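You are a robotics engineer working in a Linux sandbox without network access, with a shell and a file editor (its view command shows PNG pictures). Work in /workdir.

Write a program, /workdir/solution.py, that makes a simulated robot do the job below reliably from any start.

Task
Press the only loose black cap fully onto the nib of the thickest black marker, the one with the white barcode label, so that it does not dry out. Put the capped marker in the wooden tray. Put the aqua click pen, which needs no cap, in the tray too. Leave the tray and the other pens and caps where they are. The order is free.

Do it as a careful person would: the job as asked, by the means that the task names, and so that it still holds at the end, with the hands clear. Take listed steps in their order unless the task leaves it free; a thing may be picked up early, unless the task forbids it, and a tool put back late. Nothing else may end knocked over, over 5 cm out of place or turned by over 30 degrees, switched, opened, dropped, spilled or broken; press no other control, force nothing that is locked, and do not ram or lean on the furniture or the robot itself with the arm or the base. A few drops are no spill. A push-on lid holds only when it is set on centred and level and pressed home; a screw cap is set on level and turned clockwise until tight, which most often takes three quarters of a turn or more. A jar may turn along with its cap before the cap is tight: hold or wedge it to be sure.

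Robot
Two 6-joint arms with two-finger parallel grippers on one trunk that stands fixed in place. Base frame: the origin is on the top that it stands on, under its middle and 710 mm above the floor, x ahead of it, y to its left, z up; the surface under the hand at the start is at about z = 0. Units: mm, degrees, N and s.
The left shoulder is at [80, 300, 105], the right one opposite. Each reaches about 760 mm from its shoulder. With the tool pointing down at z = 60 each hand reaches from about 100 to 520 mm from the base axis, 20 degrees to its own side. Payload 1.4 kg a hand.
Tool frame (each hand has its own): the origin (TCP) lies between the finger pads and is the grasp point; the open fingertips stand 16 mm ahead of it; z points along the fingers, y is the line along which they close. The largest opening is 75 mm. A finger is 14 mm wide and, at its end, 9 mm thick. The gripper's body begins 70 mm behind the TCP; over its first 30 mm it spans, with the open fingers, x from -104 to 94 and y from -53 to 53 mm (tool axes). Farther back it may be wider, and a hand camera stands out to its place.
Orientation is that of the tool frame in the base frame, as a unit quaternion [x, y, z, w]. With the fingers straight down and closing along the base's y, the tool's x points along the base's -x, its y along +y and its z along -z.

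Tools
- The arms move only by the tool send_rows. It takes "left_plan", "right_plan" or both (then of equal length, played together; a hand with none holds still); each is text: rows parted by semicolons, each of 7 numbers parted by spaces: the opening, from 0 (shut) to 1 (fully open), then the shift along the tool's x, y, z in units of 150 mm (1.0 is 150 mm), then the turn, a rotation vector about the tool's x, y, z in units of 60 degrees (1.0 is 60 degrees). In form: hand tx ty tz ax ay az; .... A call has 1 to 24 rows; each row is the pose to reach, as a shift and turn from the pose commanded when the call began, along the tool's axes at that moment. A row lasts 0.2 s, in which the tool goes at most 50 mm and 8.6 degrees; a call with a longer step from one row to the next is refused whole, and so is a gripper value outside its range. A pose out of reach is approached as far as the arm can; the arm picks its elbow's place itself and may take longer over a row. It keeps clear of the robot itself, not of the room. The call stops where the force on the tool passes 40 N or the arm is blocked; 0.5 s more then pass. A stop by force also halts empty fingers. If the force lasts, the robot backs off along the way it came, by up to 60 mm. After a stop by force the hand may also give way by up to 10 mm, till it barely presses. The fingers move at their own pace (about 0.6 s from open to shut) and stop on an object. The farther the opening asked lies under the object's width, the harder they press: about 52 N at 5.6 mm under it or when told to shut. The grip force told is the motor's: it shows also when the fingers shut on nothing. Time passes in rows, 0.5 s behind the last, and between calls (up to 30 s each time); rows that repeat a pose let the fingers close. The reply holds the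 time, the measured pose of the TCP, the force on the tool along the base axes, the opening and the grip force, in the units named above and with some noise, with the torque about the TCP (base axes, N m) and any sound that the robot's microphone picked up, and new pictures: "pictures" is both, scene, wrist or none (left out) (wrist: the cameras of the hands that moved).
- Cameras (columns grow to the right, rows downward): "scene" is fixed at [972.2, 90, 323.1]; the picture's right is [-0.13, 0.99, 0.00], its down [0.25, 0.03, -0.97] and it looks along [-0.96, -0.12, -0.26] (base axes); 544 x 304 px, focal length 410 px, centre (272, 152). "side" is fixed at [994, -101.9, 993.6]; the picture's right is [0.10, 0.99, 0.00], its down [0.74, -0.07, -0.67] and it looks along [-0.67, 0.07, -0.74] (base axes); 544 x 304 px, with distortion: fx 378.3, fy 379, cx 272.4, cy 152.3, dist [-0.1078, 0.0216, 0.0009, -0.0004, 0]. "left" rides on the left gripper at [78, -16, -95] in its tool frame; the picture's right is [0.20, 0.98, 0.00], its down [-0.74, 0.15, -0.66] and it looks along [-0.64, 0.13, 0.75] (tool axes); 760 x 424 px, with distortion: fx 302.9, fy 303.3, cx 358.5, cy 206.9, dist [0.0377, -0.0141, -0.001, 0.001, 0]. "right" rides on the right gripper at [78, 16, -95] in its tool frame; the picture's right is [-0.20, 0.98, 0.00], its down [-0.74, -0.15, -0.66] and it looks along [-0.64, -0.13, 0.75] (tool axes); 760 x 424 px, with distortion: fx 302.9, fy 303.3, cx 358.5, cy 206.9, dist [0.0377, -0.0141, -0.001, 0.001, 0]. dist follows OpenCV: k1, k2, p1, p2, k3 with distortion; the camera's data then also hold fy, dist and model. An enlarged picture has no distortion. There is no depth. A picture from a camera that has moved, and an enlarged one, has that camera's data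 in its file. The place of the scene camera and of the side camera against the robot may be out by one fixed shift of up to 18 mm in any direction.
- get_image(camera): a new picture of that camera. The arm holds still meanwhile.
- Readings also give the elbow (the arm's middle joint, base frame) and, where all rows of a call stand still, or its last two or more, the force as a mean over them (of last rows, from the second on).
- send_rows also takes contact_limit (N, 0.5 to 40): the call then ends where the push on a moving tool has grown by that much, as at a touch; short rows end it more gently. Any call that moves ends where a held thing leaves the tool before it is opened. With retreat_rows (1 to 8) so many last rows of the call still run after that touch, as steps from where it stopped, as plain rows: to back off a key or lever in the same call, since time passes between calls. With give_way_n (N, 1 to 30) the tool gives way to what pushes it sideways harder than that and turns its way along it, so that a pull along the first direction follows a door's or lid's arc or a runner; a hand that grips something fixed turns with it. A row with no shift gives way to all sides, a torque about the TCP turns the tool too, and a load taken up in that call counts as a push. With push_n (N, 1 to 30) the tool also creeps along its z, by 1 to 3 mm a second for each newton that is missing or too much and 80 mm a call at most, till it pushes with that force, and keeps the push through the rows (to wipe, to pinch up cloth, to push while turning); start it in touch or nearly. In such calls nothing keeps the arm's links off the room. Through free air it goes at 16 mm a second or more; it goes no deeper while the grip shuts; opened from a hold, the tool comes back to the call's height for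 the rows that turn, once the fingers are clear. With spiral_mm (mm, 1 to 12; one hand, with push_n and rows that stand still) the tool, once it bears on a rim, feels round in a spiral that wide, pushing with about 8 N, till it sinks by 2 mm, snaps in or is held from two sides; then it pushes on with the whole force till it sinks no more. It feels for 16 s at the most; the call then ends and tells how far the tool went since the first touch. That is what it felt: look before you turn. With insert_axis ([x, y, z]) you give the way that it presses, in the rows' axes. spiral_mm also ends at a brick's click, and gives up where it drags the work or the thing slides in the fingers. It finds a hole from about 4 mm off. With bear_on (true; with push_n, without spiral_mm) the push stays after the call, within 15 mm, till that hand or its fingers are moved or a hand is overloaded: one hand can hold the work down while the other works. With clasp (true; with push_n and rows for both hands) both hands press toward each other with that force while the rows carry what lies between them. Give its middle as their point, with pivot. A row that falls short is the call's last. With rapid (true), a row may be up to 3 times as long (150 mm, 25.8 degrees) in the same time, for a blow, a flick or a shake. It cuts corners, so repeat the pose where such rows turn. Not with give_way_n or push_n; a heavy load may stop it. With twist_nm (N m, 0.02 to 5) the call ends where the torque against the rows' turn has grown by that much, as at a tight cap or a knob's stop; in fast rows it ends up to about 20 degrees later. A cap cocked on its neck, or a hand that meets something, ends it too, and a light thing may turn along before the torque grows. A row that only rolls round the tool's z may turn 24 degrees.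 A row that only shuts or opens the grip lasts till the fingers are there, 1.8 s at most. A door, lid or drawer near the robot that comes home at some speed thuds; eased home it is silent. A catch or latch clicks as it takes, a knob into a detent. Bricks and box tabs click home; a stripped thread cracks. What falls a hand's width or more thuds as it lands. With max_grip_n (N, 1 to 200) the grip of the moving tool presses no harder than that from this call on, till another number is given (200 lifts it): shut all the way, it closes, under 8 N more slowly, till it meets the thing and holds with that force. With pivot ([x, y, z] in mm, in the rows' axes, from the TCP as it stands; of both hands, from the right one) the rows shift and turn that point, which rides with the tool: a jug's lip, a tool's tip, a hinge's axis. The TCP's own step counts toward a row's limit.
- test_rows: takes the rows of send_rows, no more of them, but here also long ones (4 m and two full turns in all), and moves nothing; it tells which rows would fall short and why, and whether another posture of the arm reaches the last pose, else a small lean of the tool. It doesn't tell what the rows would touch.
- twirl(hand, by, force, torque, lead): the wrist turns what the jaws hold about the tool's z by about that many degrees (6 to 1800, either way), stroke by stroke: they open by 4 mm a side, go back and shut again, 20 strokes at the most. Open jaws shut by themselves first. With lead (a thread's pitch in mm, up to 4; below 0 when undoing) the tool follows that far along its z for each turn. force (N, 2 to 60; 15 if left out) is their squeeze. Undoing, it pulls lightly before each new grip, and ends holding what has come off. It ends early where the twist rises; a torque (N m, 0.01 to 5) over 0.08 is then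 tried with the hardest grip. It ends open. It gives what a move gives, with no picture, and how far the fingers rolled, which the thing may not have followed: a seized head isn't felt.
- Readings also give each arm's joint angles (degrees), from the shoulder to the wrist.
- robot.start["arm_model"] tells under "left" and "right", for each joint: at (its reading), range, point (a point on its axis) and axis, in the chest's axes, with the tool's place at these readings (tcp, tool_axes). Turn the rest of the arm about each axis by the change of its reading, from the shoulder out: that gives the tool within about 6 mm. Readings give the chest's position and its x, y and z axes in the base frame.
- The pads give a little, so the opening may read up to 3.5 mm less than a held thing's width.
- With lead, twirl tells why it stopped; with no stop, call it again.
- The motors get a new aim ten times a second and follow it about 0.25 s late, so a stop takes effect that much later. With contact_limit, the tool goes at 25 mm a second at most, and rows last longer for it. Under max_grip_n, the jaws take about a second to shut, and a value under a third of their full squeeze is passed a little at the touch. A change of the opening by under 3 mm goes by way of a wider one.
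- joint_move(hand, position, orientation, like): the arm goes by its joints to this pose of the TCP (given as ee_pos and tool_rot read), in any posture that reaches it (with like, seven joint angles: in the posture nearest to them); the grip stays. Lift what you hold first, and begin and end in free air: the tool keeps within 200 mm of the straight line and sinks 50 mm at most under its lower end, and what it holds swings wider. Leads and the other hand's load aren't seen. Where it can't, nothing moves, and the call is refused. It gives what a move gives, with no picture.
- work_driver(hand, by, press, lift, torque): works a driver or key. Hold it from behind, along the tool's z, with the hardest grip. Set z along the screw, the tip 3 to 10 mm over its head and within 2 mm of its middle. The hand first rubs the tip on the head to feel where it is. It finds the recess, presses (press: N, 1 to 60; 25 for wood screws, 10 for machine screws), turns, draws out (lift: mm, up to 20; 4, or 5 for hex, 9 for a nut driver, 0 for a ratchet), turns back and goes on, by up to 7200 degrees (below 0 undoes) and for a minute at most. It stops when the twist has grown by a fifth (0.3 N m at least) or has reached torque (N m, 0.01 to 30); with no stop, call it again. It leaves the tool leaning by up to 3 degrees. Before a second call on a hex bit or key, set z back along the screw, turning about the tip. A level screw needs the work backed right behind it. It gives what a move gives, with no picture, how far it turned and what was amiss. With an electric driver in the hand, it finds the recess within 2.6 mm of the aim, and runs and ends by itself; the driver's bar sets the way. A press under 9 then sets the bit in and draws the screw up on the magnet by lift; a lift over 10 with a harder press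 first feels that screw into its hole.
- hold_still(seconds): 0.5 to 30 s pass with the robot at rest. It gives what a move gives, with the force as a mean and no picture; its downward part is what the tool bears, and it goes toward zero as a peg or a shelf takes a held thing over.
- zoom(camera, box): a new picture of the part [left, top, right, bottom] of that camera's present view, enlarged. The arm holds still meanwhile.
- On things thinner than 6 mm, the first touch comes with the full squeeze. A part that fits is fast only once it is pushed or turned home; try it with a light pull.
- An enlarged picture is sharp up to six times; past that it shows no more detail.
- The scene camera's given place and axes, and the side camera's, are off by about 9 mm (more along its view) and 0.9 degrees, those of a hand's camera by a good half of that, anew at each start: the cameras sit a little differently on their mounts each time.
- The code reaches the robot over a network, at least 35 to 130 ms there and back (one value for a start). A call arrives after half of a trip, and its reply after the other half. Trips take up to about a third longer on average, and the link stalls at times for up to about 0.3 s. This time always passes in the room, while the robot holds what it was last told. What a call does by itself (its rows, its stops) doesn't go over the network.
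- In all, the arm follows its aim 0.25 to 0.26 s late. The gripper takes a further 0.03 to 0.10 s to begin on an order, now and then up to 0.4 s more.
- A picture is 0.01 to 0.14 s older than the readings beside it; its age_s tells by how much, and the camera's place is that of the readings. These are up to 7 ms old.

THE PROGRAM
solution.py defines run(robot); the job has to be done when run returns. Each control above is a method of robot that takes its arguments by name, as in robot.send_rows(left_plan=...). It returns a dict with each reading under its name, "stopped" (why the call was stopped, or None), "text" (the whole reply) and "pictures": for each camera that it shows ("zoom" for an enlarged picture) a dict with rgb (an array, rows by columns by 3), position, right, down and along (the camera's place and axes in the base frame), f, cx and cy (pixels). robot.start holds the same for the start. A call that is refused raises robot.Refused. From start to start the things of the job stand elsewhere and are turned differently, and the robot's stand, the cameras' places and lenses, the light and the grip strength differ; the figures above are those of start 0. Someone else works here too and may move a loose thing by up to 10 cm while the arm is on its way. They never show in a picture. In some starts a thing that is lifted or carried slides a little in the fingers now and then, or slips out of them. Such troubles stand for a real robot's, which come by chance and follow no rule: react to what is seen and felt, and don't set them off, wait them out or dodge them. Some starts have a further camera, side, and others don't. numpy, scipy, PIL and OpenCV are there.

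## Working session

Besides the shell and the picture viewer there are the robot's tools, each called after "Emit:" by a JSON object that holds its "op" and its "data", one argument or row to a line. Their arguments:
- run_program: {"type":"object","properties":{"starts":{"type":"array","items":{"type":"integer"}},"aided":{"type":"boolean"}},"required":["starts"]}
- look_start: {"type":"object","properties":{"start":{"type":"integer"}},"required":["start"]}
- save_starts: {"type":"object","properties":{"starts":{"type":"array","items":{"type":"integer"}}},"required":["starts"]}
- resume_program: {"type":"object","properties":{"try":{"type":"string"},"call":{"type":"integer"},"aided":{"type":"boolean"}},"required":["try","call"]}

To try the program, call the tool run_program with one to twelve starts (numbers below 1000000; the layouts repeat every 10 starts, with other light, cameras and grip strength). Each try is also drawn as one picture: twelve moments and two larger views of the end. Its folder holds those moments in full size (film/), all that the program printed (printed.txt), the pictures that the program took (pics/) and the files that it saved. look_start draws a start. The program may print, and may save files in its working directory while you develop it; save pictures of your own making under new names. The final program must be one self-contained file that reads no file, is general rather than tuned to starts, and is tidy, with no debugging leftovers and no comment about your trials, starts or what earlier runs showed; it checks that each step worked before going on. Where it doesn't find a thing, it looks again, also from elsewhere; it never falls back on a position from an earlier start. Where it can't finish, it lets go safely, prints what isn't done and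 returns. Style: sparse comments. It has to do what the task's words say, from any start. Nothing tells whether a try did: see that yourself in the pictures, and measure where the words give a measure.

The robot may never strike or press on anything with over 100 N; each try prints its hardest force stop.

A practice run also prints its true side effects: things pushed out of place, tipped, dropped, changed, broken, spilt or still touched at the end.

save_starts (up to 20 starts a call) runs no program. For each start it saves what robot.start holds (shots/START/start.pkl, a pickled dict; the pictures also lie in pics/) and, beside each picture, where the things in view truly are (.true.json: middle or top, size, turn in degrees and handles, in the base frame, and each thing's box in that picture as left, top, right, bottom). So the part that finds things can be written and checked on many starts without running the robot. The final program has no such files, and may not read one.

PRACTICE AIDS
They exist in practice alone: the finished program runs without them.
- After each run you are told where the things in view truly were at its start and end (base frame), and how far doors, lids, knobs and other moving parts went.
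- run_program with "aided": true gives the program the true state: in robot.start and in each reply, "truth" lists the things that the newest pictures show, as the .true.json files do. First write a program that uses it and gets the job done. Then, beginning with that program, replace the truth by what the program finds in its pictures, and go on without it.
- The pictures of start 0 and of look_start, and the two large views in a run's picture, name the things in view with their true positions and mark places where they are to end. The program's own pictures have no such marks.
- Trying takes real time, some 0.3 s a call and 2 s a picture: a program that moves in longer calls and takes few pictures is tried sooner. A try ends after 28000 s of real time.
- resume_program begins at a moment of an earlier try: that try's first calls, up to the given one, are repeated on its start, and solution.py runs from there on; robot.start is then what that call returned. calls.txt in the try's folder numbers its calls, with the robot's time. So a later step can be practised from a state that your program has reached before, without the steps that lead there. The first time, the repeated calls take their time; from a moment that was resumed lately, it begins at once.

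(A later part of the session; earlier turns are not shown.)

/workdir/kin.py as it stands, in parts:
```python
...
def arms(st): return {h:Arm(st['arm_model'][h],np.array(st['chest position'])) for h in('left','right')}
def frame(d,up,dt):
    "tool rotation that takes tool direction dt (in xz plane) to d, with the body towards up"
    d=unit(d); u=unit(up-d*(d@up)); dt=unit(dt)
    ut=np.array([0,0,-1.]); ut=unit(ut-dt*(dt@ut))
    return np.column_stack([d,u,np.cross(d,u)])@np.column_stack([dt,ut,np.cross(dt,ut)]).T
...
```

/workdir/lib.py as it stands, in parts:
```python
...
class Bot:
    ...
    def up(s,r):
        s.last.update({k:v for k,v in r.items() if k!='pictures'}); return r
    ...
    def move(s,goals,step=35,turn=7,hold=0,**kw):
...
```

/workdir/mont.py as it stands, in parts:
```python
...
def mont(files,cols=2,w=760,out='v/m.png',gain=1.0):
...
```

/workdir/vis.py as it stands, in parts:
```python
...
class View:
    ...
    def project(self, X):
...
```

```bash
cd /workdir && cat exp.py solution.py s7.py mont.py lm.py s2.py; ls runs; ls shots/0 shots/0/pics
```

```text
from lib import *
from kin import *
from vis import *
c=lambda a:np.cos(np.radians(a)); s=lambda a:np.sin(np.radians(a))
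class Mate:
    def __init__(m,b): m.b=b; m.cap=(np.array([29.5,-5.7,11]),unit([-.97,0,-.22])); m.mk=None
    def look(m,tag='m',first=False):
        b=m.b; v=View(b.pic('right',[200,0,470,200],tag=tag)); p,R=b.pose('right'); pl,Rl=b.pose('left')
        if m.mk is None: o,a=p+R@[45.5,-9.6,14.3],R@unit([.96,0,.28])
        else: o,a=pl+Rl@m.mk[0],Rl@m.mk[1]
        oc,ac=p+R@m.cap[0],R@m.cap[1]
        depth=(oc-o)@a
        ic={};im={}
        if depth<-1:
            oc,ac,_=slide(v,CAP,oc,ac,(-1,18),3,at=5)
        oc,ac,gc=fit(v,CAP,oc,ac,(-1 if depth<-1 else .3,18),(3,4),1,at=5,info=ic,step=.5)
        span=(max(3,depth+4),45)
        o,a,_=slide(v,MARKER,o,a,span,6,at=20,depths=(-4,0,4))
        o,a,g=fit(v,MARKER,o,a,span,(5,4),1.2,at=20,info=im,step=.5)
        m.cap=(R.T@(oc-p),R.T@ac); m.mk=(Rl.T@(o-pl),Rl.T@a)
        m.oc,m.ac,m.o,m.a=oc,ac,o,a
        depth=(oc-o)@a; off=o+a*18.4-oc; off-=ac*(off@ac)
        print('depth %.1f'%depth,'off',R.T@off,'ang',np.degrees(R.T@np.cross(a,-ac)),'q %.2f %.2f'%(gc,g),'cap',m.cap[0],'FL',b.last['left_wrist_force'],'FR',b.last['right_wrist_force'],b.last['left_finger_gap'],b.last['right_finger_gap'])
        return depth
    def goto(m,depth,off=(0,0,0),turn=True,**kw):
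        b=m.b; pl,Rl=b.pose('left'); p,R=b.pose('right')
        Q=Rot.from_rotvec(np.cross(m.a,-m.ac)*turn).as_matrix()
        neck=m.o+m.a*18.4; tgt=m.oc+m.ac*(depth-18.4)+R@np.array(off)
        return b.move({'left':(tgt+Q@(pl-neck),Q@Rl)},**kw)
def tdist(b):
    T={t['name']:np.array(t['centre']) for t in b.last.get('truth',[])}
    try: return round(np.linalg.norm(T['thick black marker']-T['thick marker cap']),1)
    except KeyError: return None
def extra(r):
    return [l for l in r['text'].split('\n') if not any(l.startswith(k) for k in('t:','left_','right_','chest','left joints','right joints'))]
def shift(b,h,v,n=None,hold=0,**kw):
    R=b.pose(h)[1]; t=R.T@v/150; n=n or int(np.ceil(np.linalg.norm(v)/3))
    return b.up(b.r.send_rows(**{h+'_plan':'; '.join('%.4f %.5f %.5f %.5f 0 0 0'%(b.open[h],*(t*min(i,n)/n)) for i in range(1,n+1+hold))},**kw))
KP=np.array([80,80,80,10,10,10.])
class Press:
    def __init__(P,b,A,J,d):
        P.b,P.A,P.J,P.d=b,A,J,d
        P.q={h:np.array(b.last[h+'_joint angles'])[A[h].k] for h in A}
        P.base={h:A[h].fk(P.q[h])[:2] for h in A}; P.cmd=dict(P.base); P.qd=dict(P.q)
    def target(P,h,adv,F,lat=(0,0,0),tilt=(0,0,0)):
        p,R=P.base[h]; J=P.J.copy()
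        if h=='left':
            Q=Rot.from_rotvec(tilt,degrees=True).as_matrix(); neck=J-P.d*21.6
            p=neck+Q@(p-neck)+P.d*adv+lat; R=Q@R; J=J+lat
        q=P.A[h].ik(p,R,P.q[h])[0]; _,_,pts,axs=P.A[h].fk(q); P.qd[h]=q
        f=P.d*F*(1 if h=='left' else -1)
        return P.A[h].fk(q+np.degrees(np.cross(axs,J-pts)@f/1000/KP))[:2]
    def go(P,seq,**kw):
        plans={}
        for h in P.A:
            p0,R0=P.cmd[h]; T=[P.target(h,*a) for a in seq]; P.cmd[h]=T[-1]
            plans[h+'_plan']='; '.join(' '.join('%.5f'%v for v in [0,*(R0.T@(p-p0)/150),*(Rot.from_matrix(R0.T@R).as_rotvec(degrees=True)/60)]) for p,R in T)
        b=P.b; r=b.up(b.r.send_rows(**plans,**kw)); b.pic('right',[200,0,470,200],tag='m')
        e={h:np.array(b.last[h+'_joint angles'])[P.A[h].k]-P.qd[h] for h in P.A}
        a=seq[-1]
        print('adv %.0f F %.1f'%a[:2],'L %.1f R %.1f'%tuple((b.pose(h)[0]-P.base[h][0])@P.d for h in('left','right')),'Fm %.1f %.1f'%(np.dot(b.last['left_wrist_force'],P.d),np.dot(b.last['right_wrist_force'],P.d)),tdist(b),e['left'].round(1),e['right'].round(1),b.last['right_finger_gap'],r['stopped'] or '',extra(r) or '')
import os,sys
sys.path.insert(0,'/workdir')
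from exp import *
def run(robot):
    b=Bot(robot); b.open={'left':0,'right':0}; m=Mate(b); A=arms(pickle.load(open('/workdir/shots/2/start.pkl','rb')))
    p,R=b.pose('right'); pl,Rl=b.pose('left'); m.mk=(Rl.T@(p+R@[32.6,-5.9,11.6]-pl),Rl.T@R@unit([.97,0,.23]))
    m.look(); d=m.ac; P=Press(b,A,m.oc,d); u=R[:,1]; w=np.cross(d,u)
    P.go([(a,0) for a in np.linspace(3,22,7)])
    t=u*4
    P.go([(22,f,0,t*f/1.5) for f in(.5,1,1.5)])
    for k,amp in enumerate((4,6,8,10,12)):
        P.go([(22,1.5,(u*c(x)+w*s(x))*amp*min(1,x/90,(480-x)/90),t) for x in range(30,481,30)])
        if tdist(b)<58: break
    if tdist(b)>=58: b.save(); return
    P.go([(a,1.5) for a in(25,28,31,33)])
    for f in(3,5,7,9,12,15,18): P.go([(33,f-1),(33,f)])
    P.go([(33,f) for f in(15,12,9,6,3,0)])
    for f in(-1,-2,-3): P.go([(33,f)])
    P.go([(33,0)])
    b.save()
from lib import *
from vis import *
def tips(grey,seeds):
    out=[]
    g=cv2.resize(grey,None,fx=4,fy=4,interpolation=cv2.INTER_CUBIC)
    for (u,v) in seeds:
        u0,v0=int(u*4)-160,int(v*4)-160
        w=g[v0:v0+400,u0:u0+320]
        dark=np.percentile(w[-40:],10); bg=np.median(w[:60])
        n,lab,st,_=cv2.connectedComponentsWithStats((w<(dark+bg)/2).astype(np.uint8))
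        k=np.bincount(lab[-1][lab[-1]>0]).argmax()
        ys,xs=np.nonzero(lab==k); top=ys<=ys.min()+8
        out.append([(xs[top].mean()+u0+.5)/4-.5,(ys.min()+v0+.5)/4-.5])
    return np.array(out)
def solve(v,P,R,uv,gap):
    r=[R.T@v.ray(p) for p in uv]; C=R.T@(v.pos-P)
    t=np.linalg.lstsq(np.column_stack([-r[0],r[1]]),[0,gap,0],rcond=None)
    k=t[0]; return C+(k[0]*r[0]+k[1]*r[1])/2,np.sqrt(t[1][0])
if __name__=='__main__':
  for h in('left','right'):
    M=[]
    for s in range(20):
        st=pickle.load(open(f'shots/{s}/start.pkl','rb')); v=View(st['pictures'][h])
        P=np.array(st[h+'_ee_pos']);R=Rot.from_quat(st[h+'_tool_rot']).as_matrix()
        try: uv=tips(v.grey,v.project(P+np.array([[3,-38.5,18],[3,38.5,18]])@R.T))
        except Exception as e: continue
        m,e=solve(v,P,R,uv,77); M.append([*m,e])
    M=np.array(M); ok=M[:,3]<2; print(h,M[ok].round(1).tolist(),ok.sum(),M[ok].mean(0),M[ok].std(0))
  for t,c,r in pickle.load(open('runs/003_start2/log.pkl','rb')):
    if t in('high','low','touch'):
        v=View(r['pictures'][c]); gap=37.9 if t=='touch' else 75.1
        cam=np.array([78,-16 if c=='left' else 16,-95.]); st=pickle.load(open(f'shots/2/start.pkl','rb')); P=np.array(st[c+'_ee_pos']);R=Rot.from_quat(st[c+'_tool_rot']).as_matrix(); v0=View(st['pictures'][c]); 
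        uv=tips(v.grey,v0.project(P+np.array([[3,-gap/2-1,18],[3,gap/2+1,18]])@R.T))
        print(t,c,uv.ravel(),[solve(v0,P,R,uv,gap+d)[0].round(1).tolist() for d in(1,2,3)])
import sys,cv2,numpy as np
def mont(files,cols=2,w=760,out='v/m.png',gain=1.0):
    ims=[]
    for f in files:
        im=cv2.imread(f) if isinstance(f,str) else f
        im=cv2.resize(im,(w,int(w*im.shape[0]/im.shape[1])),interpolation=cv2.INTER_AREA if w<im.shape[1] else cv2.INTER_CUBIC)
        if gain!=1: im=(255*(im/255.)**(1/gain)).astype(np.uint8)
        if isinstance(f,str): cv2.putText(im,f.split('/')[-1][:-4]+' '+(f.split('/')[1] if f.count('/')>1 else ''),(4,14),0,.45,(0,255,255),1)
        ims.append(im)
    H=max(i.shape[0] for i in ims)
    ims=[np.pad(i,((0,H-i.shape[0]),(0,0),(0,0))) for i in ims]
    while len(ims)%cols: ims.append(ims[0]*0)
    cv2.imwrite(out,np.vstack([np.hstack(ims[i:i+cols]) for i in range(0,len(ims),cols)]))
if __name__=='__main__': mont(sys.argv[4:],int(sys.argv[1]),int(sys.argv[2]),gain=float(sys.argv[3]))
import sys,pickle,cv2
from mont import mont
# usage: lm.py cols w gain run tag:cam ...
def get(run,tag,cam):
    out=[]
    for t,c,r in pickle.load(open(run+'/log.pkl','rb')):
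        if t==tag and (cam in('*',c)):
            p=r['pictures'].get('zoom') or r['pictures'][c]; im=p['rgb'][...,::-1].copy(); cv2.putText(im,f'{run[5:]} {t} {c}',(4,14),0,.45,(0,255,255),1); out.append(im)
    return out
if __name__=='__main__':
    import glob
    runs=sorted(sum([glob.glob('runs/'+r+'*') for r in sys.argv[4].split(',')],[]))
    mont([im for run in runs for a in sys.argv[5:] for im in get(run,*(a+':*').split(':')[:2])],int(sys.argv[1]),int(sys.argv[2]),gain=float(sys.argv[3]))
from lib import *
import json
def ld(f):
    p={k:(np.array(v) if isinstance(v,list) else v) for k,v in json.load(open(f+'.json')).items()}; p['rgb']=cv2.imread(f+'.png')[...,::-1]; return p
if __name__=='__main__':
  p=ld('runs/002_start0/pics/005_right'); print(project(p,[[201,-61,7],[182,-61,7],[220,-61,7]]))
  p=ld('runs/002_start0/pics/005_left'); print(project(p,[[180,108,8],[180,230,8]]))
  ims=[]
  for s in range(12):
   for h in ('left','right'):
    st=pickle.load(open(f'shots/{s}/start.pkl','rb')); p=st['pictures'][h]
    P=np.array(st[h+'_ee_pos']);R=Rot.from_quat(st[h+'_tool_rot']).as_matrix()
    if s<3: print(h,R.T@(p['position']-P),R.T@p['along'],p['f'],p['cx'],p['cy'])
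    uv=project(p,P+np.array([[0,-37.5,16],[0,37.5,16],[0,-37.5,0],[0,37.5,0]])@R.T)
    im=cv2.resize((255*(p['rgb'][120:230,230:490,::-1]/255.)**.6).astype(np.uint8),None,fx=1.5,fy=1.5)
    for u,v in uv: cv2.circle(im,(int((u-230)*1.5),int((v-120)*1.5)),2,(0,0,255),-1)
    ims.append(im)
  cv2.imwrite('v/m.png',np.vstack([np.hstack(ims[i:i+4]) for i in range(0,24,4)]))
002_start0
003_start2
004_start2
005_start2
006_start2
007_start2
008_start2
009_start2
shots/0:
pics
start.pkl

shots/0/pics:
000_left.json
000_left.png
000_left.true.json
000_right.json
000_right.png
000_right.true.json
000_scene.json
000_scene.png
000_scene.true.json
000_side.json
000_side.png
000_side.true.json
```

View /workdir/start0/pics/000_side.png

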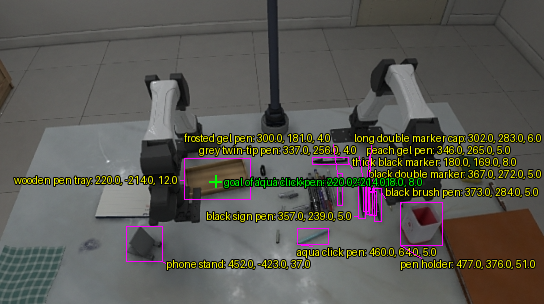

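```bash
cd /workdir && cat shots/0/pics/000_side.true.json | head -c 2500; echo; cat runs/003_start2/printed.txt | head -60; ls runs/003_start2 runs/003_start2/pics; python3 -c "
import pickle
st=pickle.load(open('shots/0/start.pkl','rb'));print(st.keys());print(st['arm_model']['left'])
for s in range(20):
    st=pickle.load(open(f'shots/{s}/start.pkl','rb'));print(s,list(st['pictures']),st['left_ee_pos'],st['right_ee_pos'])
"
```

```text
{"time_s": 0.0, "things": [{"name": "thick black marker", "centre": [180.0, 169.0, 8.0], "size": [16.0, 16.0, 122.0], "yaw": -180.0, "tilt": 90, "foot_top_z": [0.0, 16.0], "box": [312, 157, 348, 164]}, {"name": "wooden pen tray", "centre": [220.0, -214.0, 12.0], "size": [200.0, 110.0, 24.0], "yaw": 99.0, "tilt": 0, "foot_top_z": [0.0, 24.0], "box": [184, 158, 250, 199]}, {"name": "aqua click pen", "centre": [460.0, 64.0, 5.0], "size": [9.0, 11.0, 105.0], "yaw": -160.0, "tilt": 90, "foot_top_z": [0.0, 11.0], "box": [297, 228, 328, 244]}, {"name": "black brush pen", "centre": [373.0, 284.0, 5.0], "size": [9.0, 9.0, 124.0], "yaw": -98.0, "tilt": 90, "foot_top_z": [0.0, 9.0], "box": [374, 188, 381, 221]}, {"name": "black double marker", "centre": [367.0, 272.0, 5.0], "size": [10.0, 10.0, 90.0], "yaw": -99.0, "tilt": 90, "foot_top_z": [0.0, 10.0], "box": [369, 191, 376, 215]}, {"name": "pen holder", "centre": [477.0, 376.0, 51.0], "size": [76.0, 76.0, 102.0], "yaw": -83.0, "tilt": 0, "foot_top_z": [0.0, 102.0], "box": [400, 202, 442, 245]}, {"name": "peach gel pen", "centre": [346.0, 265.0, 5.0], "size": [9.0, 9.0, 118.0], "yaw": -99.0, "tilt": 90, "foot_top_z": [0.0, 9.0], "box": [366, 183, 372, 214]}, {"name": "black sign pen", "centre": [357.0, 239.0, 5.0], "size": [10.0, 10.0, 120.0], "yaw": -99.0, "tilt": 90, "foot_top_z": [0.0, 10.0],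 "box": [358, 186, 365, 218]}, {"name": "grey twin-tip pen", "centre": [337.0, 256.0, 4.0], "size": [9.0, 9.0, 112.0], "yaw": -100.0, "tilt": 90, "foot_top_z": [0.0, 9.0], "box": [363, 182, 368, 211]}, {"name": "olive gel pen", "centre": [333.0, 329.0, 4.0], "size": [8.0, 8.0, 134.0], "yaw": -94.0, "tilt": 90, "foot_top_z": [0.0, 8.0]}, {"name": "long double marker cap", "centre": [302.0, 283.0, 6.0], "size": [11.0, 12.0, 42.0], "yaw": 81.0, "tilt": 90, "foot_top_z": [0.0, 12.0], "box": [369, 181, 373, 192]}, {"name": "grey rollerball pen", "centre": [334.0, 365.0, 5.0], "size": [10.0, 10.0, 116.0], "yaw": -92.0, "tilt": 90, "foot_top_z": [0.0, 10.0]}, {"name": "phone stand", "centre": [452.0, -423.0, 37.0], "size": [85.0, 60.0, 74.0], "yaw": -114.0, "tilt": 0, "foot_top_z": [0.0, 74.0], "box": [126, 226, 162, 261]}, {"name": "white gel pen cap", "centre": [340.0, 156.0, 4.0], "size": [11.0, 9.0, 44.0], "yaw": -90.0, "tilt": 90, "foot_top_z": [0.0, 9.0]}, {"name": "charcoal pencil guard", "centre": [369.0, 143.0, 4.0], "size": [8.0, 8.0, 36.0], "yaw": -88.0, "tilt": 90, "foot_top_z": [0.0, 8.0]}, {"name": "frosted gel pen", "
 left t 7.8 [179.5, 169.2, 138.6] F [1.8, -1.9, 1.5] gap 74.7 0.2 q [50.5, -20.4, 0.0, 117.1, 75.6, 83.8, -38.9]
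 right t 7.8 [202.2, -62.3, 136.8] F [0.9, 1.6, 0.0] gap 75.0 0.0 q [76.7, -6.7, 0.0, 112.1, 71.3, 104.7, -103.3]
 left t 10.1 [179.9, 169.0, 52.3] F [-0.4, 0.3, 1.1] gap 74.7 0.1 q [50.6, -19.2, 0.0, 136.0, 55.5, 83.6, -39.3]
 right t 10.1 [200.8, -61.1, 51.3] F [0.1, -1.2, 0.7] gap 75.0 0.1 q [77.1, -2.9, 0.0, 128.7, 50.8, 104.7, -103.8]
 left t 11.6 [179.2, 168.7, 28.8] F [0.7, -1.4, 0.3] gap 37.9 0.0 q [50.7, -17.6, 0.0, 140.6, 49.2, 83.6, -39.1]
STOP stopped in row 7 (left hand): the force on the tool changed by as much as was asked; the commanded pose now lies on the row's line, as far along as the tool got
touch left t 13.5 [179.7, 168.0, 16.5] F [0.7, -1.1, -0.6] gap 37.9 0.0 q [50.7, -16.2, 0.0, 142.7, 45.8, 83.6, -39.0]
grip left t 14.6 [179.7, 168.1, 16.5] F [0.0, 0.0, 1.8] gap 15.0 50.6 q [50.7, -16.2, 0.0, 142.6, 45.8, 83.6, -39.0]
lift left t 15.8 [179.9, 168.8, 87.9] F [0.0, -0.1, -1.9] gap 15.0 51.0 q [50.5, -20.8, 0.0, 128.9, 64.0, 83.6, -39.1]
 right t 17.0 [201.4, -61.2, 29.9] F [-0.2, 0.0, 1.6] gap 38.0 0.1 q [76.9, -0.6, 0.0, 131.8, 45.5, 104.7, -103.7]
STOP stopped in row 6 (right hand): the force on the tool changed by as much as was asked; the commanded pose now lies on the row's line, as far along as the tool got
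touch right t 18.8 [201.3, -61.3, 19.1] F [-0.1, -2.0, -1.0] gap 38.0 0.1 q [77.2, 0.8, 0.0, 133.3, 42.7, 105.1, -103.4]
grip right t 19.9 [201.7, -61.2, 19.4] F [-0.5, -0.1, 1.5] gap 15.5 50.9 q [76.9, 0.6, 0.0, 133.4, 42.5, 104.8, -103.6]
lift right t 20.9 [200.9, -60.6, 84.6] F [-0.1, 0.5, -2.9] gap 15.5 51.0 q [77.0, -5.0, 0.0, 122.6, 59.1, 104.7, -103.4]
t: 24.5
left_ee_pos: [253.1, 155.7, 134.9]
left_tool_rot: [0.663, 0.738, -0.102, 0.073]
left_wrist_force: [-1.9, 1.4, -1.6]
left_torque: [0.04, -0.04, -0.05]
left_finger_gap: 15.0
left_grip_force: 51.5
left_joint angles: [35.7, -6.8, 0.0, 107.7, 72.1, 77.5, -47.4]
left_elbow: [51.4, 305.8, 368.1]
right_ee_pos: [253.4, -86.7, 134.9]
right_tool_rot: [0.991, 0.002, 0.135, 0.0]
right_wrist_force: [0.3, 0.3, 1.2]
right_torque: [0.02, 0.03, 0.0]
right_finger_gap: 15.5
right_grip_force: 51.1
right_joint angles: [63.5, -9.4, 0.0, 115.1, 67.3, 103.8, -117.7]
right_elbow: [50.0, -320.2, 366.9]
right hand out of reach, approached as far as the arm can: row 1 (row 1: joint 6 at its end (1 is at the shoulder); short by 8.0 mm and 6.0 degrees)
left joints allow a turn about the tool's z of: [70.0, -180.0]
right joints allow a turn about the tool's z of: [250.0, 0.0]
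chest position: [0.1, 0.0, 105.0]
chest axes: [[1.0, 0.0, 0.0], [0.0, 1.0, 0.0], [0.0, 0.0, 1.0]]
[355.24  25.84 111.19]
[432.55 -18.79 143.68]
[('thick black marker', [248.0, 159.0, 127.0], -176.0, 87), ('thick marker cap', [254.0, -81.0, 125.0], -90.0, 92)]
runs/003_start2:
calls.txt
film
film.png
log.pkl
pics
printed.txt
solution.py

runs/003_start2/pics:
000_left.json
000_left.png
000_right.json
000_right.png
000_scene.json
000_scene.png
000_side.json
000_side.png
005_left.json
005_left.png
006_right.json
006_right.png
009_left.json
009_left.png
010_zoom.json
010_zoom.png
011_right.json
011_right.png
012_zoom.json
012_zoom.png
016_left.json
016_left.png
019_left.json
019_left.png
023_right.json
023_right.png
026_right.json
026_right.png
032_left.json
032_left.png
033_right.json
033_right.png
034_zoom.json
034_zoom.png
035_zoom.json
035_zoom.png
036_scene.json
036_scene.png
037_side.json
037_side.png
dict_keys(['stopped', 'text', 't', 'left_ee_pos', 'left_tool_rot', 'left_wrist_force', 'left_torque', 'left_finger_gap', 'left_grip_force', 'left_joint angles', 'left_elbow', 'right_ee_pos', 'right_tool_rot', 'right_wrist_force', 'right_torque', 'right_finger_gap', 'right_grip_force', 'right_joint angles', 'right_elbow', 'chest position', 'chest axes', 'pictures', 'arm_model'])
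{'at': [0.27, 24.98, 0.0, 71.71, 83.21, 89.72, 0.49], 'range': [[-148.0, 173.0], [-88.0, 118.0], [0.0, 0.0], [2.0, 175.0], [-88.0, 88.0], [2.0, 178.0], [-118.0, 118.0]], 'point': [[60.0, 300.0, -40.9], [80.0, 299.9, 0.0], [80.0, 299.9, 0.0], [191.5, 299.4, 239.3], [441.8, 298.2, 270.4], [481.5, 298.0, 196.4], [442.0, 298.1, 161.1]], 'axis': [[0.0, 0.0, -1.0], [0.0046, 1.0, 0.0], [0.0, 0.0, 0.0], [0.0046, 1.0, 0.0], [0.0046, 1.0, 0.0], [1.0, -0.0046, 0.0017], [-0.0017, 0.0049, 1.0]], 'slides': [False, False, False, False, False, False, False], 'tcp': [398.2, 297.2, 30.0], 'tool_axes': [[-1.0, -0.0039, -0.0017], [-0.0039, 1.0, -0.0049], [0.0017, -0.0049, -1.0]]}
0 ['scene', 'right', 'left', 'side'] [398.0, 297.2, 135.0] [398.5, -297.2, 131.2]
1 ['scene', 'right', 'left', 'side'] [397.4, 297.5, 132.8] [398.9, -297.2, 131.0]
2 ['scene', 'right', 'left', 'side'] [397.0, 297.2, 133.2] [396.9, -297.3, 131.5]
3 ['scene', 'right', 'left', 'side'] [398.9, 297.3, 130.8] [399.9, -297.6, 130.8]
4 ['scene', 'right', 'left', 'side'] [396.9, 297.2, 132.1] [397.5, -297.6, 131.3]
5 ['scene', 'right', 'left', 'side'] [398.0, 297.2, 138.3] [398.1, -297.8, 131.2]
6 ['scene', 'right', 'left', 'side'] [397.0, 297.4, 132.7] [399.5, -297.2, 130.9]
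7 ['scene', 'right', 'left', 'side'] [396.0, 297.2, 132.0] [398.4, -298.1, 131.1]
8 ['scene', 'right', 'left', 'side'] [399.8, 297.3, 118.8] [399.1, -297.5, 130.9]
9 ['scene', 'right', 'left', 'side'] [398.8, 297.3, 131.7] [398.3, -297.8, 130.9]
10 ['scene', 'right', 'left', 'side'] [398.2, 297.2, 134.8] [398.8, -297.3, 131.1]
11 ['scene', 'right', 'left', 'side'] [397.2, 297.3, 132.9] [398.8, -297.2, 131.0]
12 ['scene', 'right', 'left', 'side'] [396.9, 297.2, 133.3] [397.1, -297.3, 131.6]
13 ['scene', 'right', 'left', 'side'] [399.0, 297.4, 130.9] [400.0, -297.5, 131.0]
14 ['scene', 'right', 'left', 'side'] [397.1, 297.3, 132.1] [397.4, -297.4, 131.3]
15 ['scene', 'right', 'left', 'side'] [397.7, 297.0, 138.3] [398.4, -297.7, 130.8]
16 ['scene', 'right', 'left', 'side'] [397.2, 297.5, 132.8] [399.4, -297.3, 131.0]
17 ['scene', 'right', 'left', 'side'] [396.1, 297.3, 132.3] [398.5, -298.0, 131.0]
18 ['scene', 'right', 'left', 'side'] [399.4, 297.3, 118.4] [398.7, -297.4, 131.0]
19 ['scene', 'right', 'left', 'side'] [399.0, 297.3, 131.8] [398.7, -298.0, 130.8]
```

```bash
cd /workdir && python3 mont.py 2 760 1.2 runs/003_start2/pics/005_left.png runs/003_start2/pics/006_right.png runs/003_start2/pics/009_left.png runs/003_start2/pics/011_right.png runs/003_start2/pics/032_left.png runs/003_start2/pics/033_right.png; cat runs/003_start2/solution.py; cat runs/003_start2/calls.txt | head -8 | cut -c1-200
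```

```text
import os,sys
sys.path.insert(0,'/workdir')
from lib import *
from kin import *
c=lambda a:np.cos(np.radians(a)); s=lambda a:np.sin(np.radians(a))
def run(robot):
    b=Bot(robot); T={t['name']:t for t in robot.start['truth']}
    M=np.array(T['thick black marker']['centre']); C=M+[21,-230,-1]; up=np.array([0,0,1.])
    b.move({'left':([330,260,160],down(180)),'right':([330,-260,160],down(180))})
    Rm=frame([0,-1,0],up,[-c(10),0,s(10)]); Rc=frame([1,0,0],up,[c(15),0,s(15)])
    b.move({'left':(M+[0,0,130],Rm),'right':(C+[0,0,130],Rc)})
    for h in('left','right'): b.show(h); b.pic(h,tag='high')
    b.move({'left':(M+[0,0,45],Rm),'right':(C+[0,0,45],Rc)})
    b.move({'left':(M+[0,0,45],Rm),'right':(C+[0,0,45],Rc)})
    for h in('left','right'): b.show(h); b.pic(h,tag='low'); b.pic(h,[190,20,530,210],tag='lowz')
    b.open={'left':.5,'right':.5}
    for h,P,R in(('left',M,Rm),('right',C,Rc)):
        b.move({h:(P+[0,0,22],R)},hold=2); b.show(h)
        r=b.move({h:(P+[0,0,-8],R)},step=3,contact_limit=4); b.show(h,'touch')
        b.pic(h,tag='touch')
        r=b.grip(h,0); b.show(h,'grip')
        b.move({h:(P+[0,0,80],R)}); b.show(h,'lift')
        b.pic(h,tag='held')
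    d=np.array([c(-20)*c(150),c(-20)*s(150),s(-20)]); u=unit(up-d*d[2]); P=np.array([400,0,130.])
    ru=lambda r:Rot.from_rotvec(d*r,degrees=True).apply(u)
    g={'right':(P-40*d,frame(d,ru(-50),[c(15),0,s(15)])),'left':(P+55*d,frame(-d,ru(40),[-c(10),0,s(10)]))}
    b.move({'left':(M+[60,0,130],None),'right':(C+[60,-30,130],None)})
    b.move({'right':(g['right'][0]+[0,-60,0],g['right'][1]),'left':(g['left'][0]+[0,60,0],g['left'][1])})
    b.move(g); r=b.move(g); print(r['text'])
    for h in('left','right'): b.pic(h,tag='mate'); print(g[h][0])
    print([(t['name'],t['centre'],t['yaw'],t['tilt']) for t in b.last['truth'] if 'thick' in t['name']])
    b.pic('right',[190,0,570,212],tag='matez')
    uu,vv=project(robot.start['pictures']['scene'],P)[0]
    b.pic('scene',[uu-68,vv-38,uu+68,vv+38],tag='scenez'); b.pic('scene',tag='scene'); b.pic('side',tag='side')
    b.save()
1 1.3 s send_rows
2 4.6 s send_rows
3 7.8 s send_rows
4 7.9 s get_image
5 8.0 s get_image
6 9.3 s send_rows
7 10.1 s send_rows
8 10.2 s get_image
```

View /workdir/v/m.png

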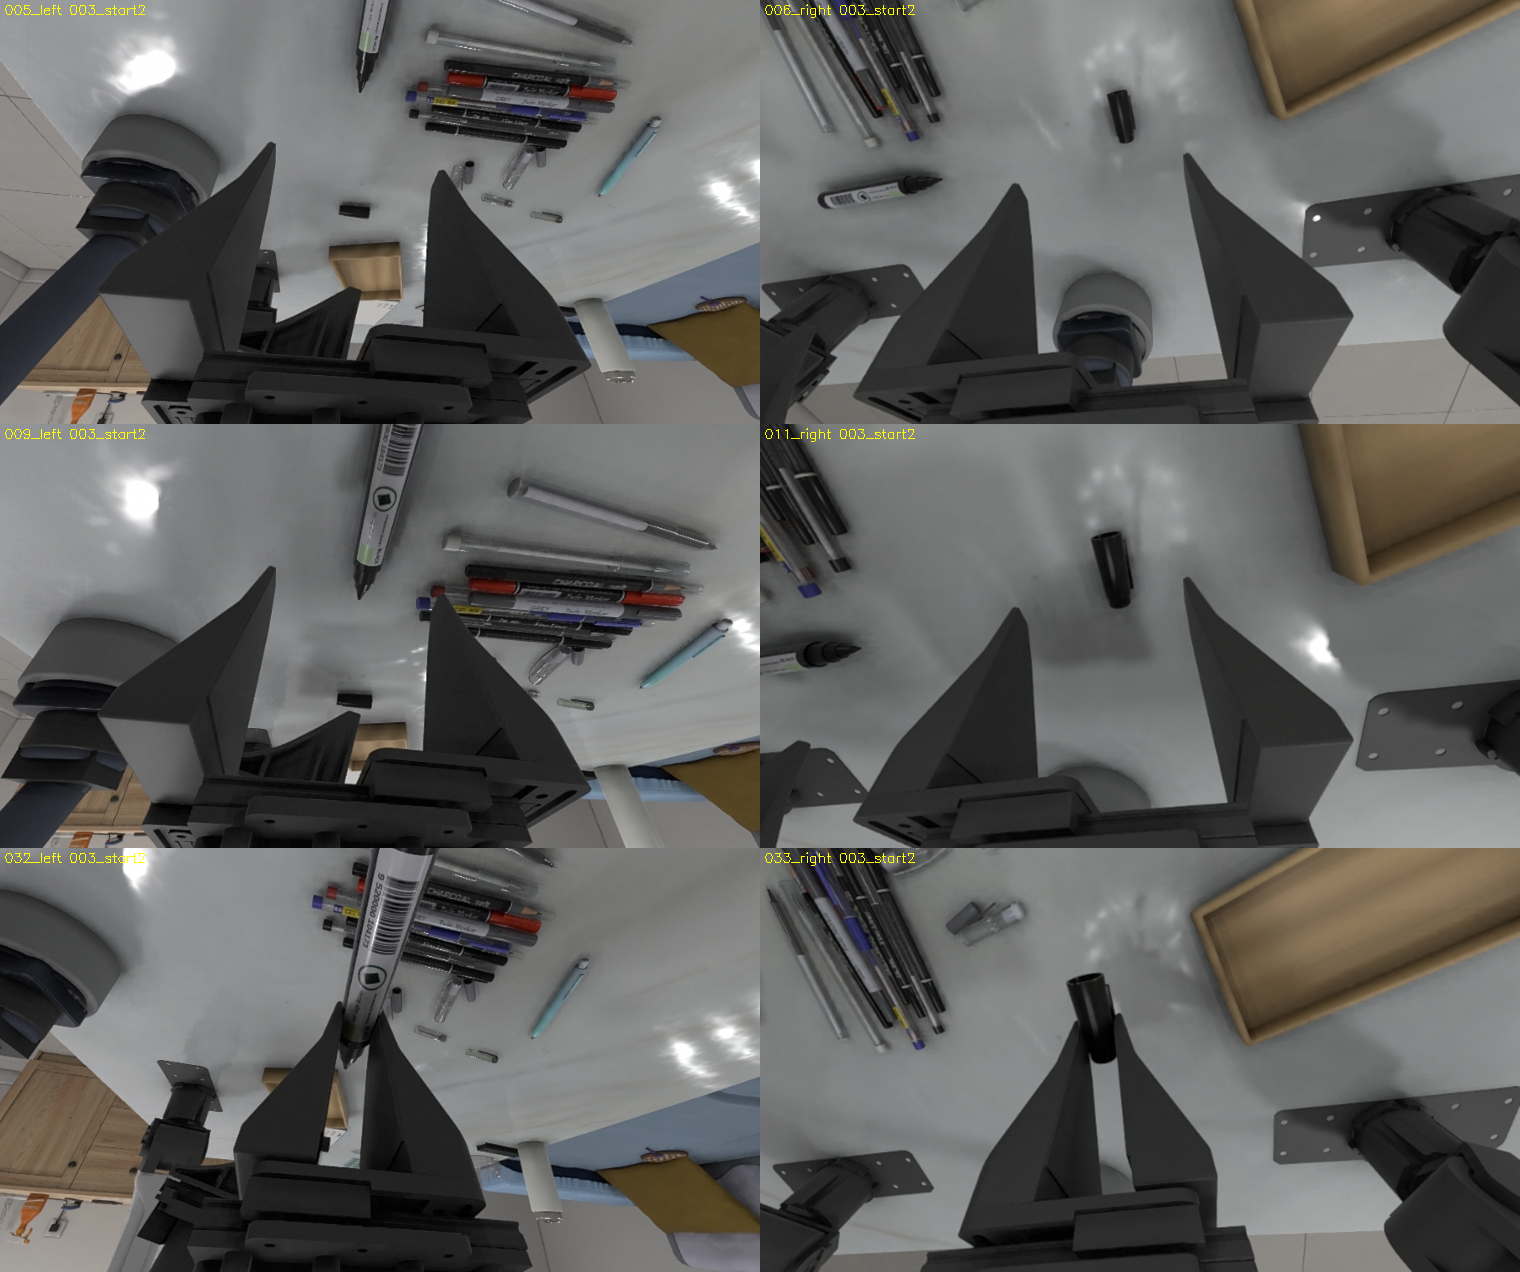

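```bash
mkdir -p /workdir/src && cd /workdir && df -h . | tail -1 && cat > src/p1.py <<'EOF'
"""Cap the thick marker, then lay it and the aqua pen in the wooden tray. Units: mm, degrees, N."""
from dataclasses import dataclass

import cv2
import numpy as np
from scipy.ndimage import map_coordinates
from scipy.optimize import least_squares
from scipy.spatial.transform import Rotation as Rot

HANDS = ('left', 'right')
OTHER = {'left': 'right', 'right': 'left'}
SIDE = {'left': 1, 'right': -1}
UP = np.array([0, 0, 1.0])
FULL_OPENING = 75.0


class Setback(Exception):
    """A step did not work; the job goes on from what is then seen and held."""


# ---------------------------------------------------------------- geometry

def norm(v):
    return np.linalg.norm(v)


def unit(v):
    return np.asarray(v, float) / norm(v)


def level(v):
    return unit([v[0], v[1], 0])


def heading(azimuth):
    return np.array([np.cos(np.radians(azimuth)), np.sin(np.radians(azimuth)), 0])


def turn(axis, degrees):
    return Rot.from_rotvec(unit(axis) * degrees, degrees=True).as_matrix()


def angle(a, b):
    return np.degrees(np.arccos(np.clip(unit(a) @ unit(b), -1, 1)))


def at_height(p, z):
    return np.array([p[0], p[1], z], float)


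def triad(a, towards):
    a = unit(a)
    u = unit(towards - a * (a @ towards))
    return np.column_stack([a, u, np.cross(a, u)])


def leaning(sign, lean):
    """Tool direction of an axis that lies between the pads, the hand leaning back along it."""
    return np.array([sign * np.cos(np.radians(lean)), 0, -np.sin(np.radians(lean))])


def aligned(in_tool, direction, up=UP):
    """Tool rotation that takes in_tool to direction, with the hand's body towards up."""
    return triad(direction, up) @ triad(in_tool, -UP).T


# ---------------------------------------------------------------- arms

# Collision spheres (x, y, z, radius): the hand in its tool frame, the trunk in the base frame.
HAND_SPHERES = np.array([(-44, 0, -125, 40), (-50, 24, -88, 32), (-50, -24, -88, 32), (-25, 0, -48, 28),
                         (0, 0, -4, 16), (25, 0, -118, 24), (88, 14, -115, 28), (88, -14, -115, 28)], float)
TRUNK_SPHERES = np.array([(0, 0, 10, 52), (0, 0, 65, 40)] + [(0, 0, z, 24) for z in range(110, 560, 30)], float)


def clearance(a, b):
    return (np.linalg.norm(a[:, None, :3] - b[:, :3], axis=2) - a[:, 3:] - b[:, 3]).min()


class Arm:
    def __init__(self, model, chest):
        self.live = [i for i, axis in enumerate(model['axis']) if norm(axis) > .5]
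        self.home = np.array(model['at'])[self.live]
        self.low, self.high = np.array(model['range'])[self.live].T
        self.points = np.array(model['point'])[self.live] + chest
        self.axes = np.array([unit(model['axis'][i]) for i in self.live])
        self.tcp = np.array(model['tcp']) + chest
        self.tool = Rot.from_matrix(np.array(model['tool_axes']).T).as_matrix()
        self.base = at_height(self.points[0], 0)

    def forward(self, q):
        """Tool position and rotation, and each joint's point and axis."""
        R, t, points, axes = np.eye(3), np.zeros(3), [], []
        turns = Rot.from_rotvec(self.axes * (q - self.home)[:, None], degrees=True).as_matrix()
        for point, axis, Q in zip(self.points, self.axes, turns):
            points.append(R @ point + t)
            axes.append(R @ axis)
            t, R = t + R @ (point - Q @ point), R @ Q
        return R @ self.tcp + t, R @ self.tool, np.array(points), np.array(axes)

    def solve(self, p, R, q=None):
        """Joint angles for a pose, and the degrees left to the nearest limit (below 0: out of reach)."""
        if q is None:
            wrist = p + R @ [-44, 0, -165] - self.base
            q = self.home.copy()
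            q[0] = np.degrees(np.arctan2(wrist[1], wrist[0])) * self.axes[0, 2]
        for _ in range(40):
            p1, R1, points, axes = self.forward(q)
            error = np.r_[p - p1, 200 * Rot.from_matrix(R @ R1.T).as_rotvec()]
            if norm(error) < .1:
                return q, np.minimum(q - self.low, self.high - q).min()
            J = np.vstack([np.cross(axes, p1 - points).T, 200 * axes.T])
            step = np.degrees(np.linalg.solve(J.T @ J + 100 * np.eye(6), J.T @ error))
            moved = np.clip(q + step * min(1, 25 / np.abs(step).max()), self.low, self.high)
            if norm(moved - q) < 1e-3:
                break
            q = moved
        return q, -1.0

    def spheres(self, q):
        p, R, points, _ = self.forward(q)
        links = np.vstack([np.linspace(points[1], points[2], 7), np.linspace(points[2], points[3], 7), points[4:]])
        return np.vstack([np.c_[p + HAND_SPHERES[:, :3] @ R.T, HAND_SPHERES[:, 3]],
                          np.c_[links, np.full(len(links), 44)]])

    def fixtures(self):
        return np.vstack([TRUNK_SPHERES, [(*self.base[:2], z, 50) for z in (20, 70)]])

    def ease(self, p, R):
        """How freely the arm takes a pose: the lesser of joint margin and room for the hand."""
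        q, margin = self.solve(p, R)
        if margin < 0:
            return margin
        return min(margin, clearance(self.spheres(q)[:len(HAND_SPHERES)], self.fixtures()))

    def sweep(self, q0, q1):
        """Joint-space path in steps that fit one row, with the tool's height changing evenly."""
        count = 2
        while True:
            joints = np.linspace(q0, q1, count + 1)
            poses = [self.forward(q)[:2] for q in joints]
            heights = np.linspace(poses[0][0][2], poses[-1][0][2], count + 1)
            poses = [(at_height(p, z), R) for (p, R), z in zip(poses, heights)]
            excess = max(max(norm(b[0] - a[0]) / 36, np.degrees(Rot.from_matrix(a[1].T @ b[1]).magnitude()) / 7)
                         for a, b in zip(poses, poses[1:]))
            if excess <= 1:
                return poses[1:], np.vstack([self.spheres(q) for q in joints[1:]])
            count = max(count + 1, int(count * excess))


class Rig:
    """The robot's controls in base-frame terms, with the latest readings."""

    def __init__(self, robot):
        self.robot = robot
        self.state = dict(robot.start)
        chest = np.array(self.state['chest position'])
        self.arms = {hand: Arm(self.state['arm_model'][hand], chest) for hand in HANDS}
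        self.opening = dict.fromkeys(HANDS, 1.0)
        self.sounds = []

    def pose(self, hand):
        return np.array(self.state[hand + '_ee_pos'], float), Rot.from_quat(self.state[hand + '_tool_rot']).as_matrix()

    def joints(self, hand):
        return np.array(self.state[hand + '_joint angles'], float)[self.arms[hand].live]

    def gap(self, hand):
        return self.state[hand + '_finger_gap']

    def spheres(self, hand):
        return self.arms[hand].spheres(self.joints(hand))

    def note(self, reply):
        self.state.update(reply)
        self.sounds += [line for line in reply['text'].splitlines() if 'heard' in line]
        return reply['stopped']

    def play(self, paths, origins=None, **options):
        """Follow equally long lists of poses; returns why it stopped early, or None."""
        origins = origins or {hand: self.pose(hand) for hand in paths}
        count = len(next(iter(paths.values())))
        for first in range(0, count, 24):
            plans = {}
            for hand, path in paths.items():
                p0, R0 = path[first - 1] if first else origins[hand]
                rows = [(self.opening[hand], *(R0.T @ (p - p0) / 150),
                         *(Rot.from_matrix(R0.T @ R).as_rotvec(degrees=True) / 60)) for p, R in path[first:first + 24]]
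                plans[hand + '_plan'] = '; '.join(' '.join('%.5f' % v for v in row) for row in rows)
            stopped = self.note(self.robot.send_rows(**plans, **options))
            if stopped:
                return stopped
        return None

    def glide(self, hand, p, R=None, step=25.0, **options):
        """Straight move."""
        p0, R0 = self.pose(hand)
        spin = Rot.from_matrix(np.eye(3) if R is None else R0.T @ R).as_rotvec()
        count = int(np.ceil(max(norm(p - p0) / step, np.degrees(norm(spin)) / 5, 1)))
        path = [(p0 + (p - p0) * t, R0 @ Rot.from_rotvec(spin * t).as_matrix()) for t in np.arange(1, count + 1) / count]
        return self.play({hand: path}, **options)

    def grip(self, hand, gap):
        self.opening[hand] = gap / FULL_OPENING
        self.play({hand: [self.pose(hand)]})

    def wait(self, seconds):
        self.note(self.robot.hold_still(seconds=seconds))

    def picture(self, hand, box=None):
        if box is None:
            return self.robot.get_image(camera=hand)['pictures'][hand]
        return self.robot.zoom(camera=hand, box=[int(v) for v in box])['pictures']['zoom']
EOF
cat > t1.py <<'EOF'
import sys,pickle; sys.path.insert(0,'src')
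from p1 import *
from vis import View
from s2 import ld
from mont import mont
class R: start=pickle.load(open('shots/2/start.pkl','rb'))
rig=Rig(R); ims=[]
L=pickle.load(open('runs/003_start2/log.pkl','rb'))
for t,c,r in L:
    if t in('scene','scenez','side'):
        rig.state.update(r); p=r['pictures'].get('zoom') or r['pictures'][c]; v=View(p); k=1 if t=='scenez' else 2
        im=cv2.resize(p['rgb'][...,::-1],None,fx=k,fy=k,interpolation=cv2.INTER_CUBIC).copy(); im=(255*(im/255.)**.6).astype(np.uint8)
        for s in np.vstack([rig.spheres('left'),rig.spheres('right'),TRUNK_SPHERES]):
            uv=v.project(s[:3])*k; cv2.circle(im,tuple(uv.astype(int)),int(k*s[3]*v.f[0]/norm(s[:3]-v.pos)),(0,255,0),1)
        ims.append(im)
mont(ims[1:],1,1088)
EOF
python3 t1.py
```

```text
/dev/vda        252G  1.6G   80G   2% /
```

View /workdir/v/m.png

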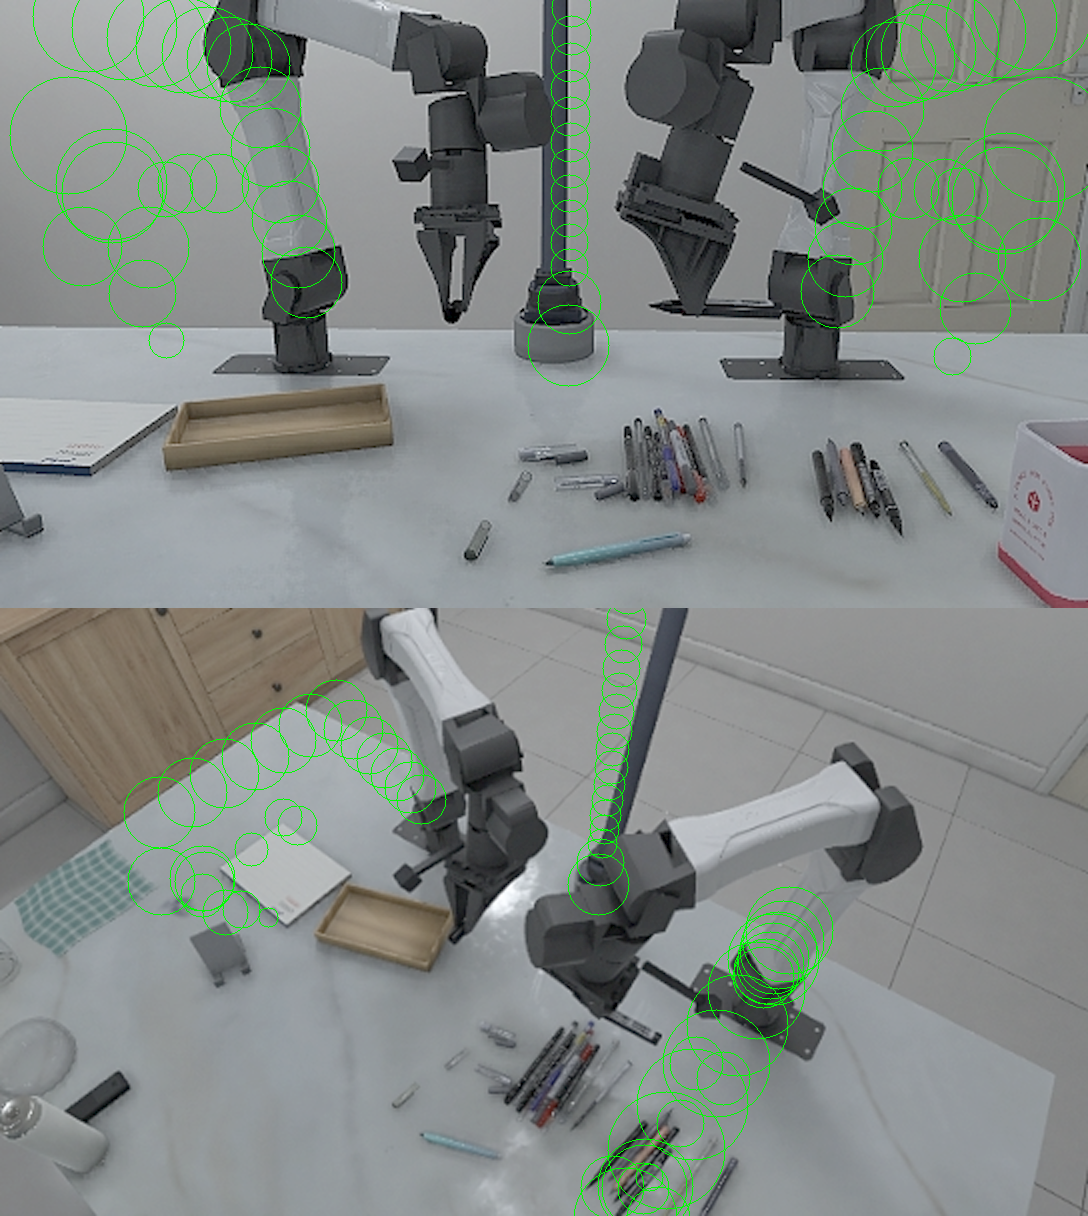

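```bash
cd /workdir && python3 - <<'EOF'
import pickle
for t,c,r in pickle.load(open('runs/004_start2/log.pkl','rb')): print(t,c,r.get('left_joint angles'),r.get('right_joint angles'))
EOF
sed -i 's/003_start2/004_start2/' t1.py; sed -i 's/mont(ims\[1:\],1,1088)/mont(ims,2,760)/' t1.py; python3 t1.py
```

```text
mate left None None
mate right None None
matez right None None
matez left None None
scenez scene None None
scene scene None None
side side None None
```

```bash
cd /workdir && cat runs/004_start2/printed.txt | tail -30 | grep -i "joint angles\|ee_pos"; python3 - <<'EOF'
import re
s=open('t1.py').read()
txt=open('runs/004_start2/printed.txt').read()
upd={}
for h in('left','right'):
    upd[h+'_joint angles']=eval(re.findall(h+r'_joint angles: (\[.*\])',txt)[-1])
s=s.replace("rig.state.update(r);","rig.state.update(%r);"%upd).replace("mont(ims,2,760)","mont([ims[1],ims[2]],1,1000)")
open('t1.py','w').write(s)
EOF
python3 t1.py
```

```text
left_ee_pos: [348.2, 36.5, 114.1]
left_joint angles: [25.7, 10.6, 0.0, 106.5, 32.9, 48.3, 3.5]
right_ee_pos: [416.2, -17.5, 144.9]
right_joint angles: [25.2, 12.8, 0.0, 100.6, 25.4, 63.5, 49.4]
```

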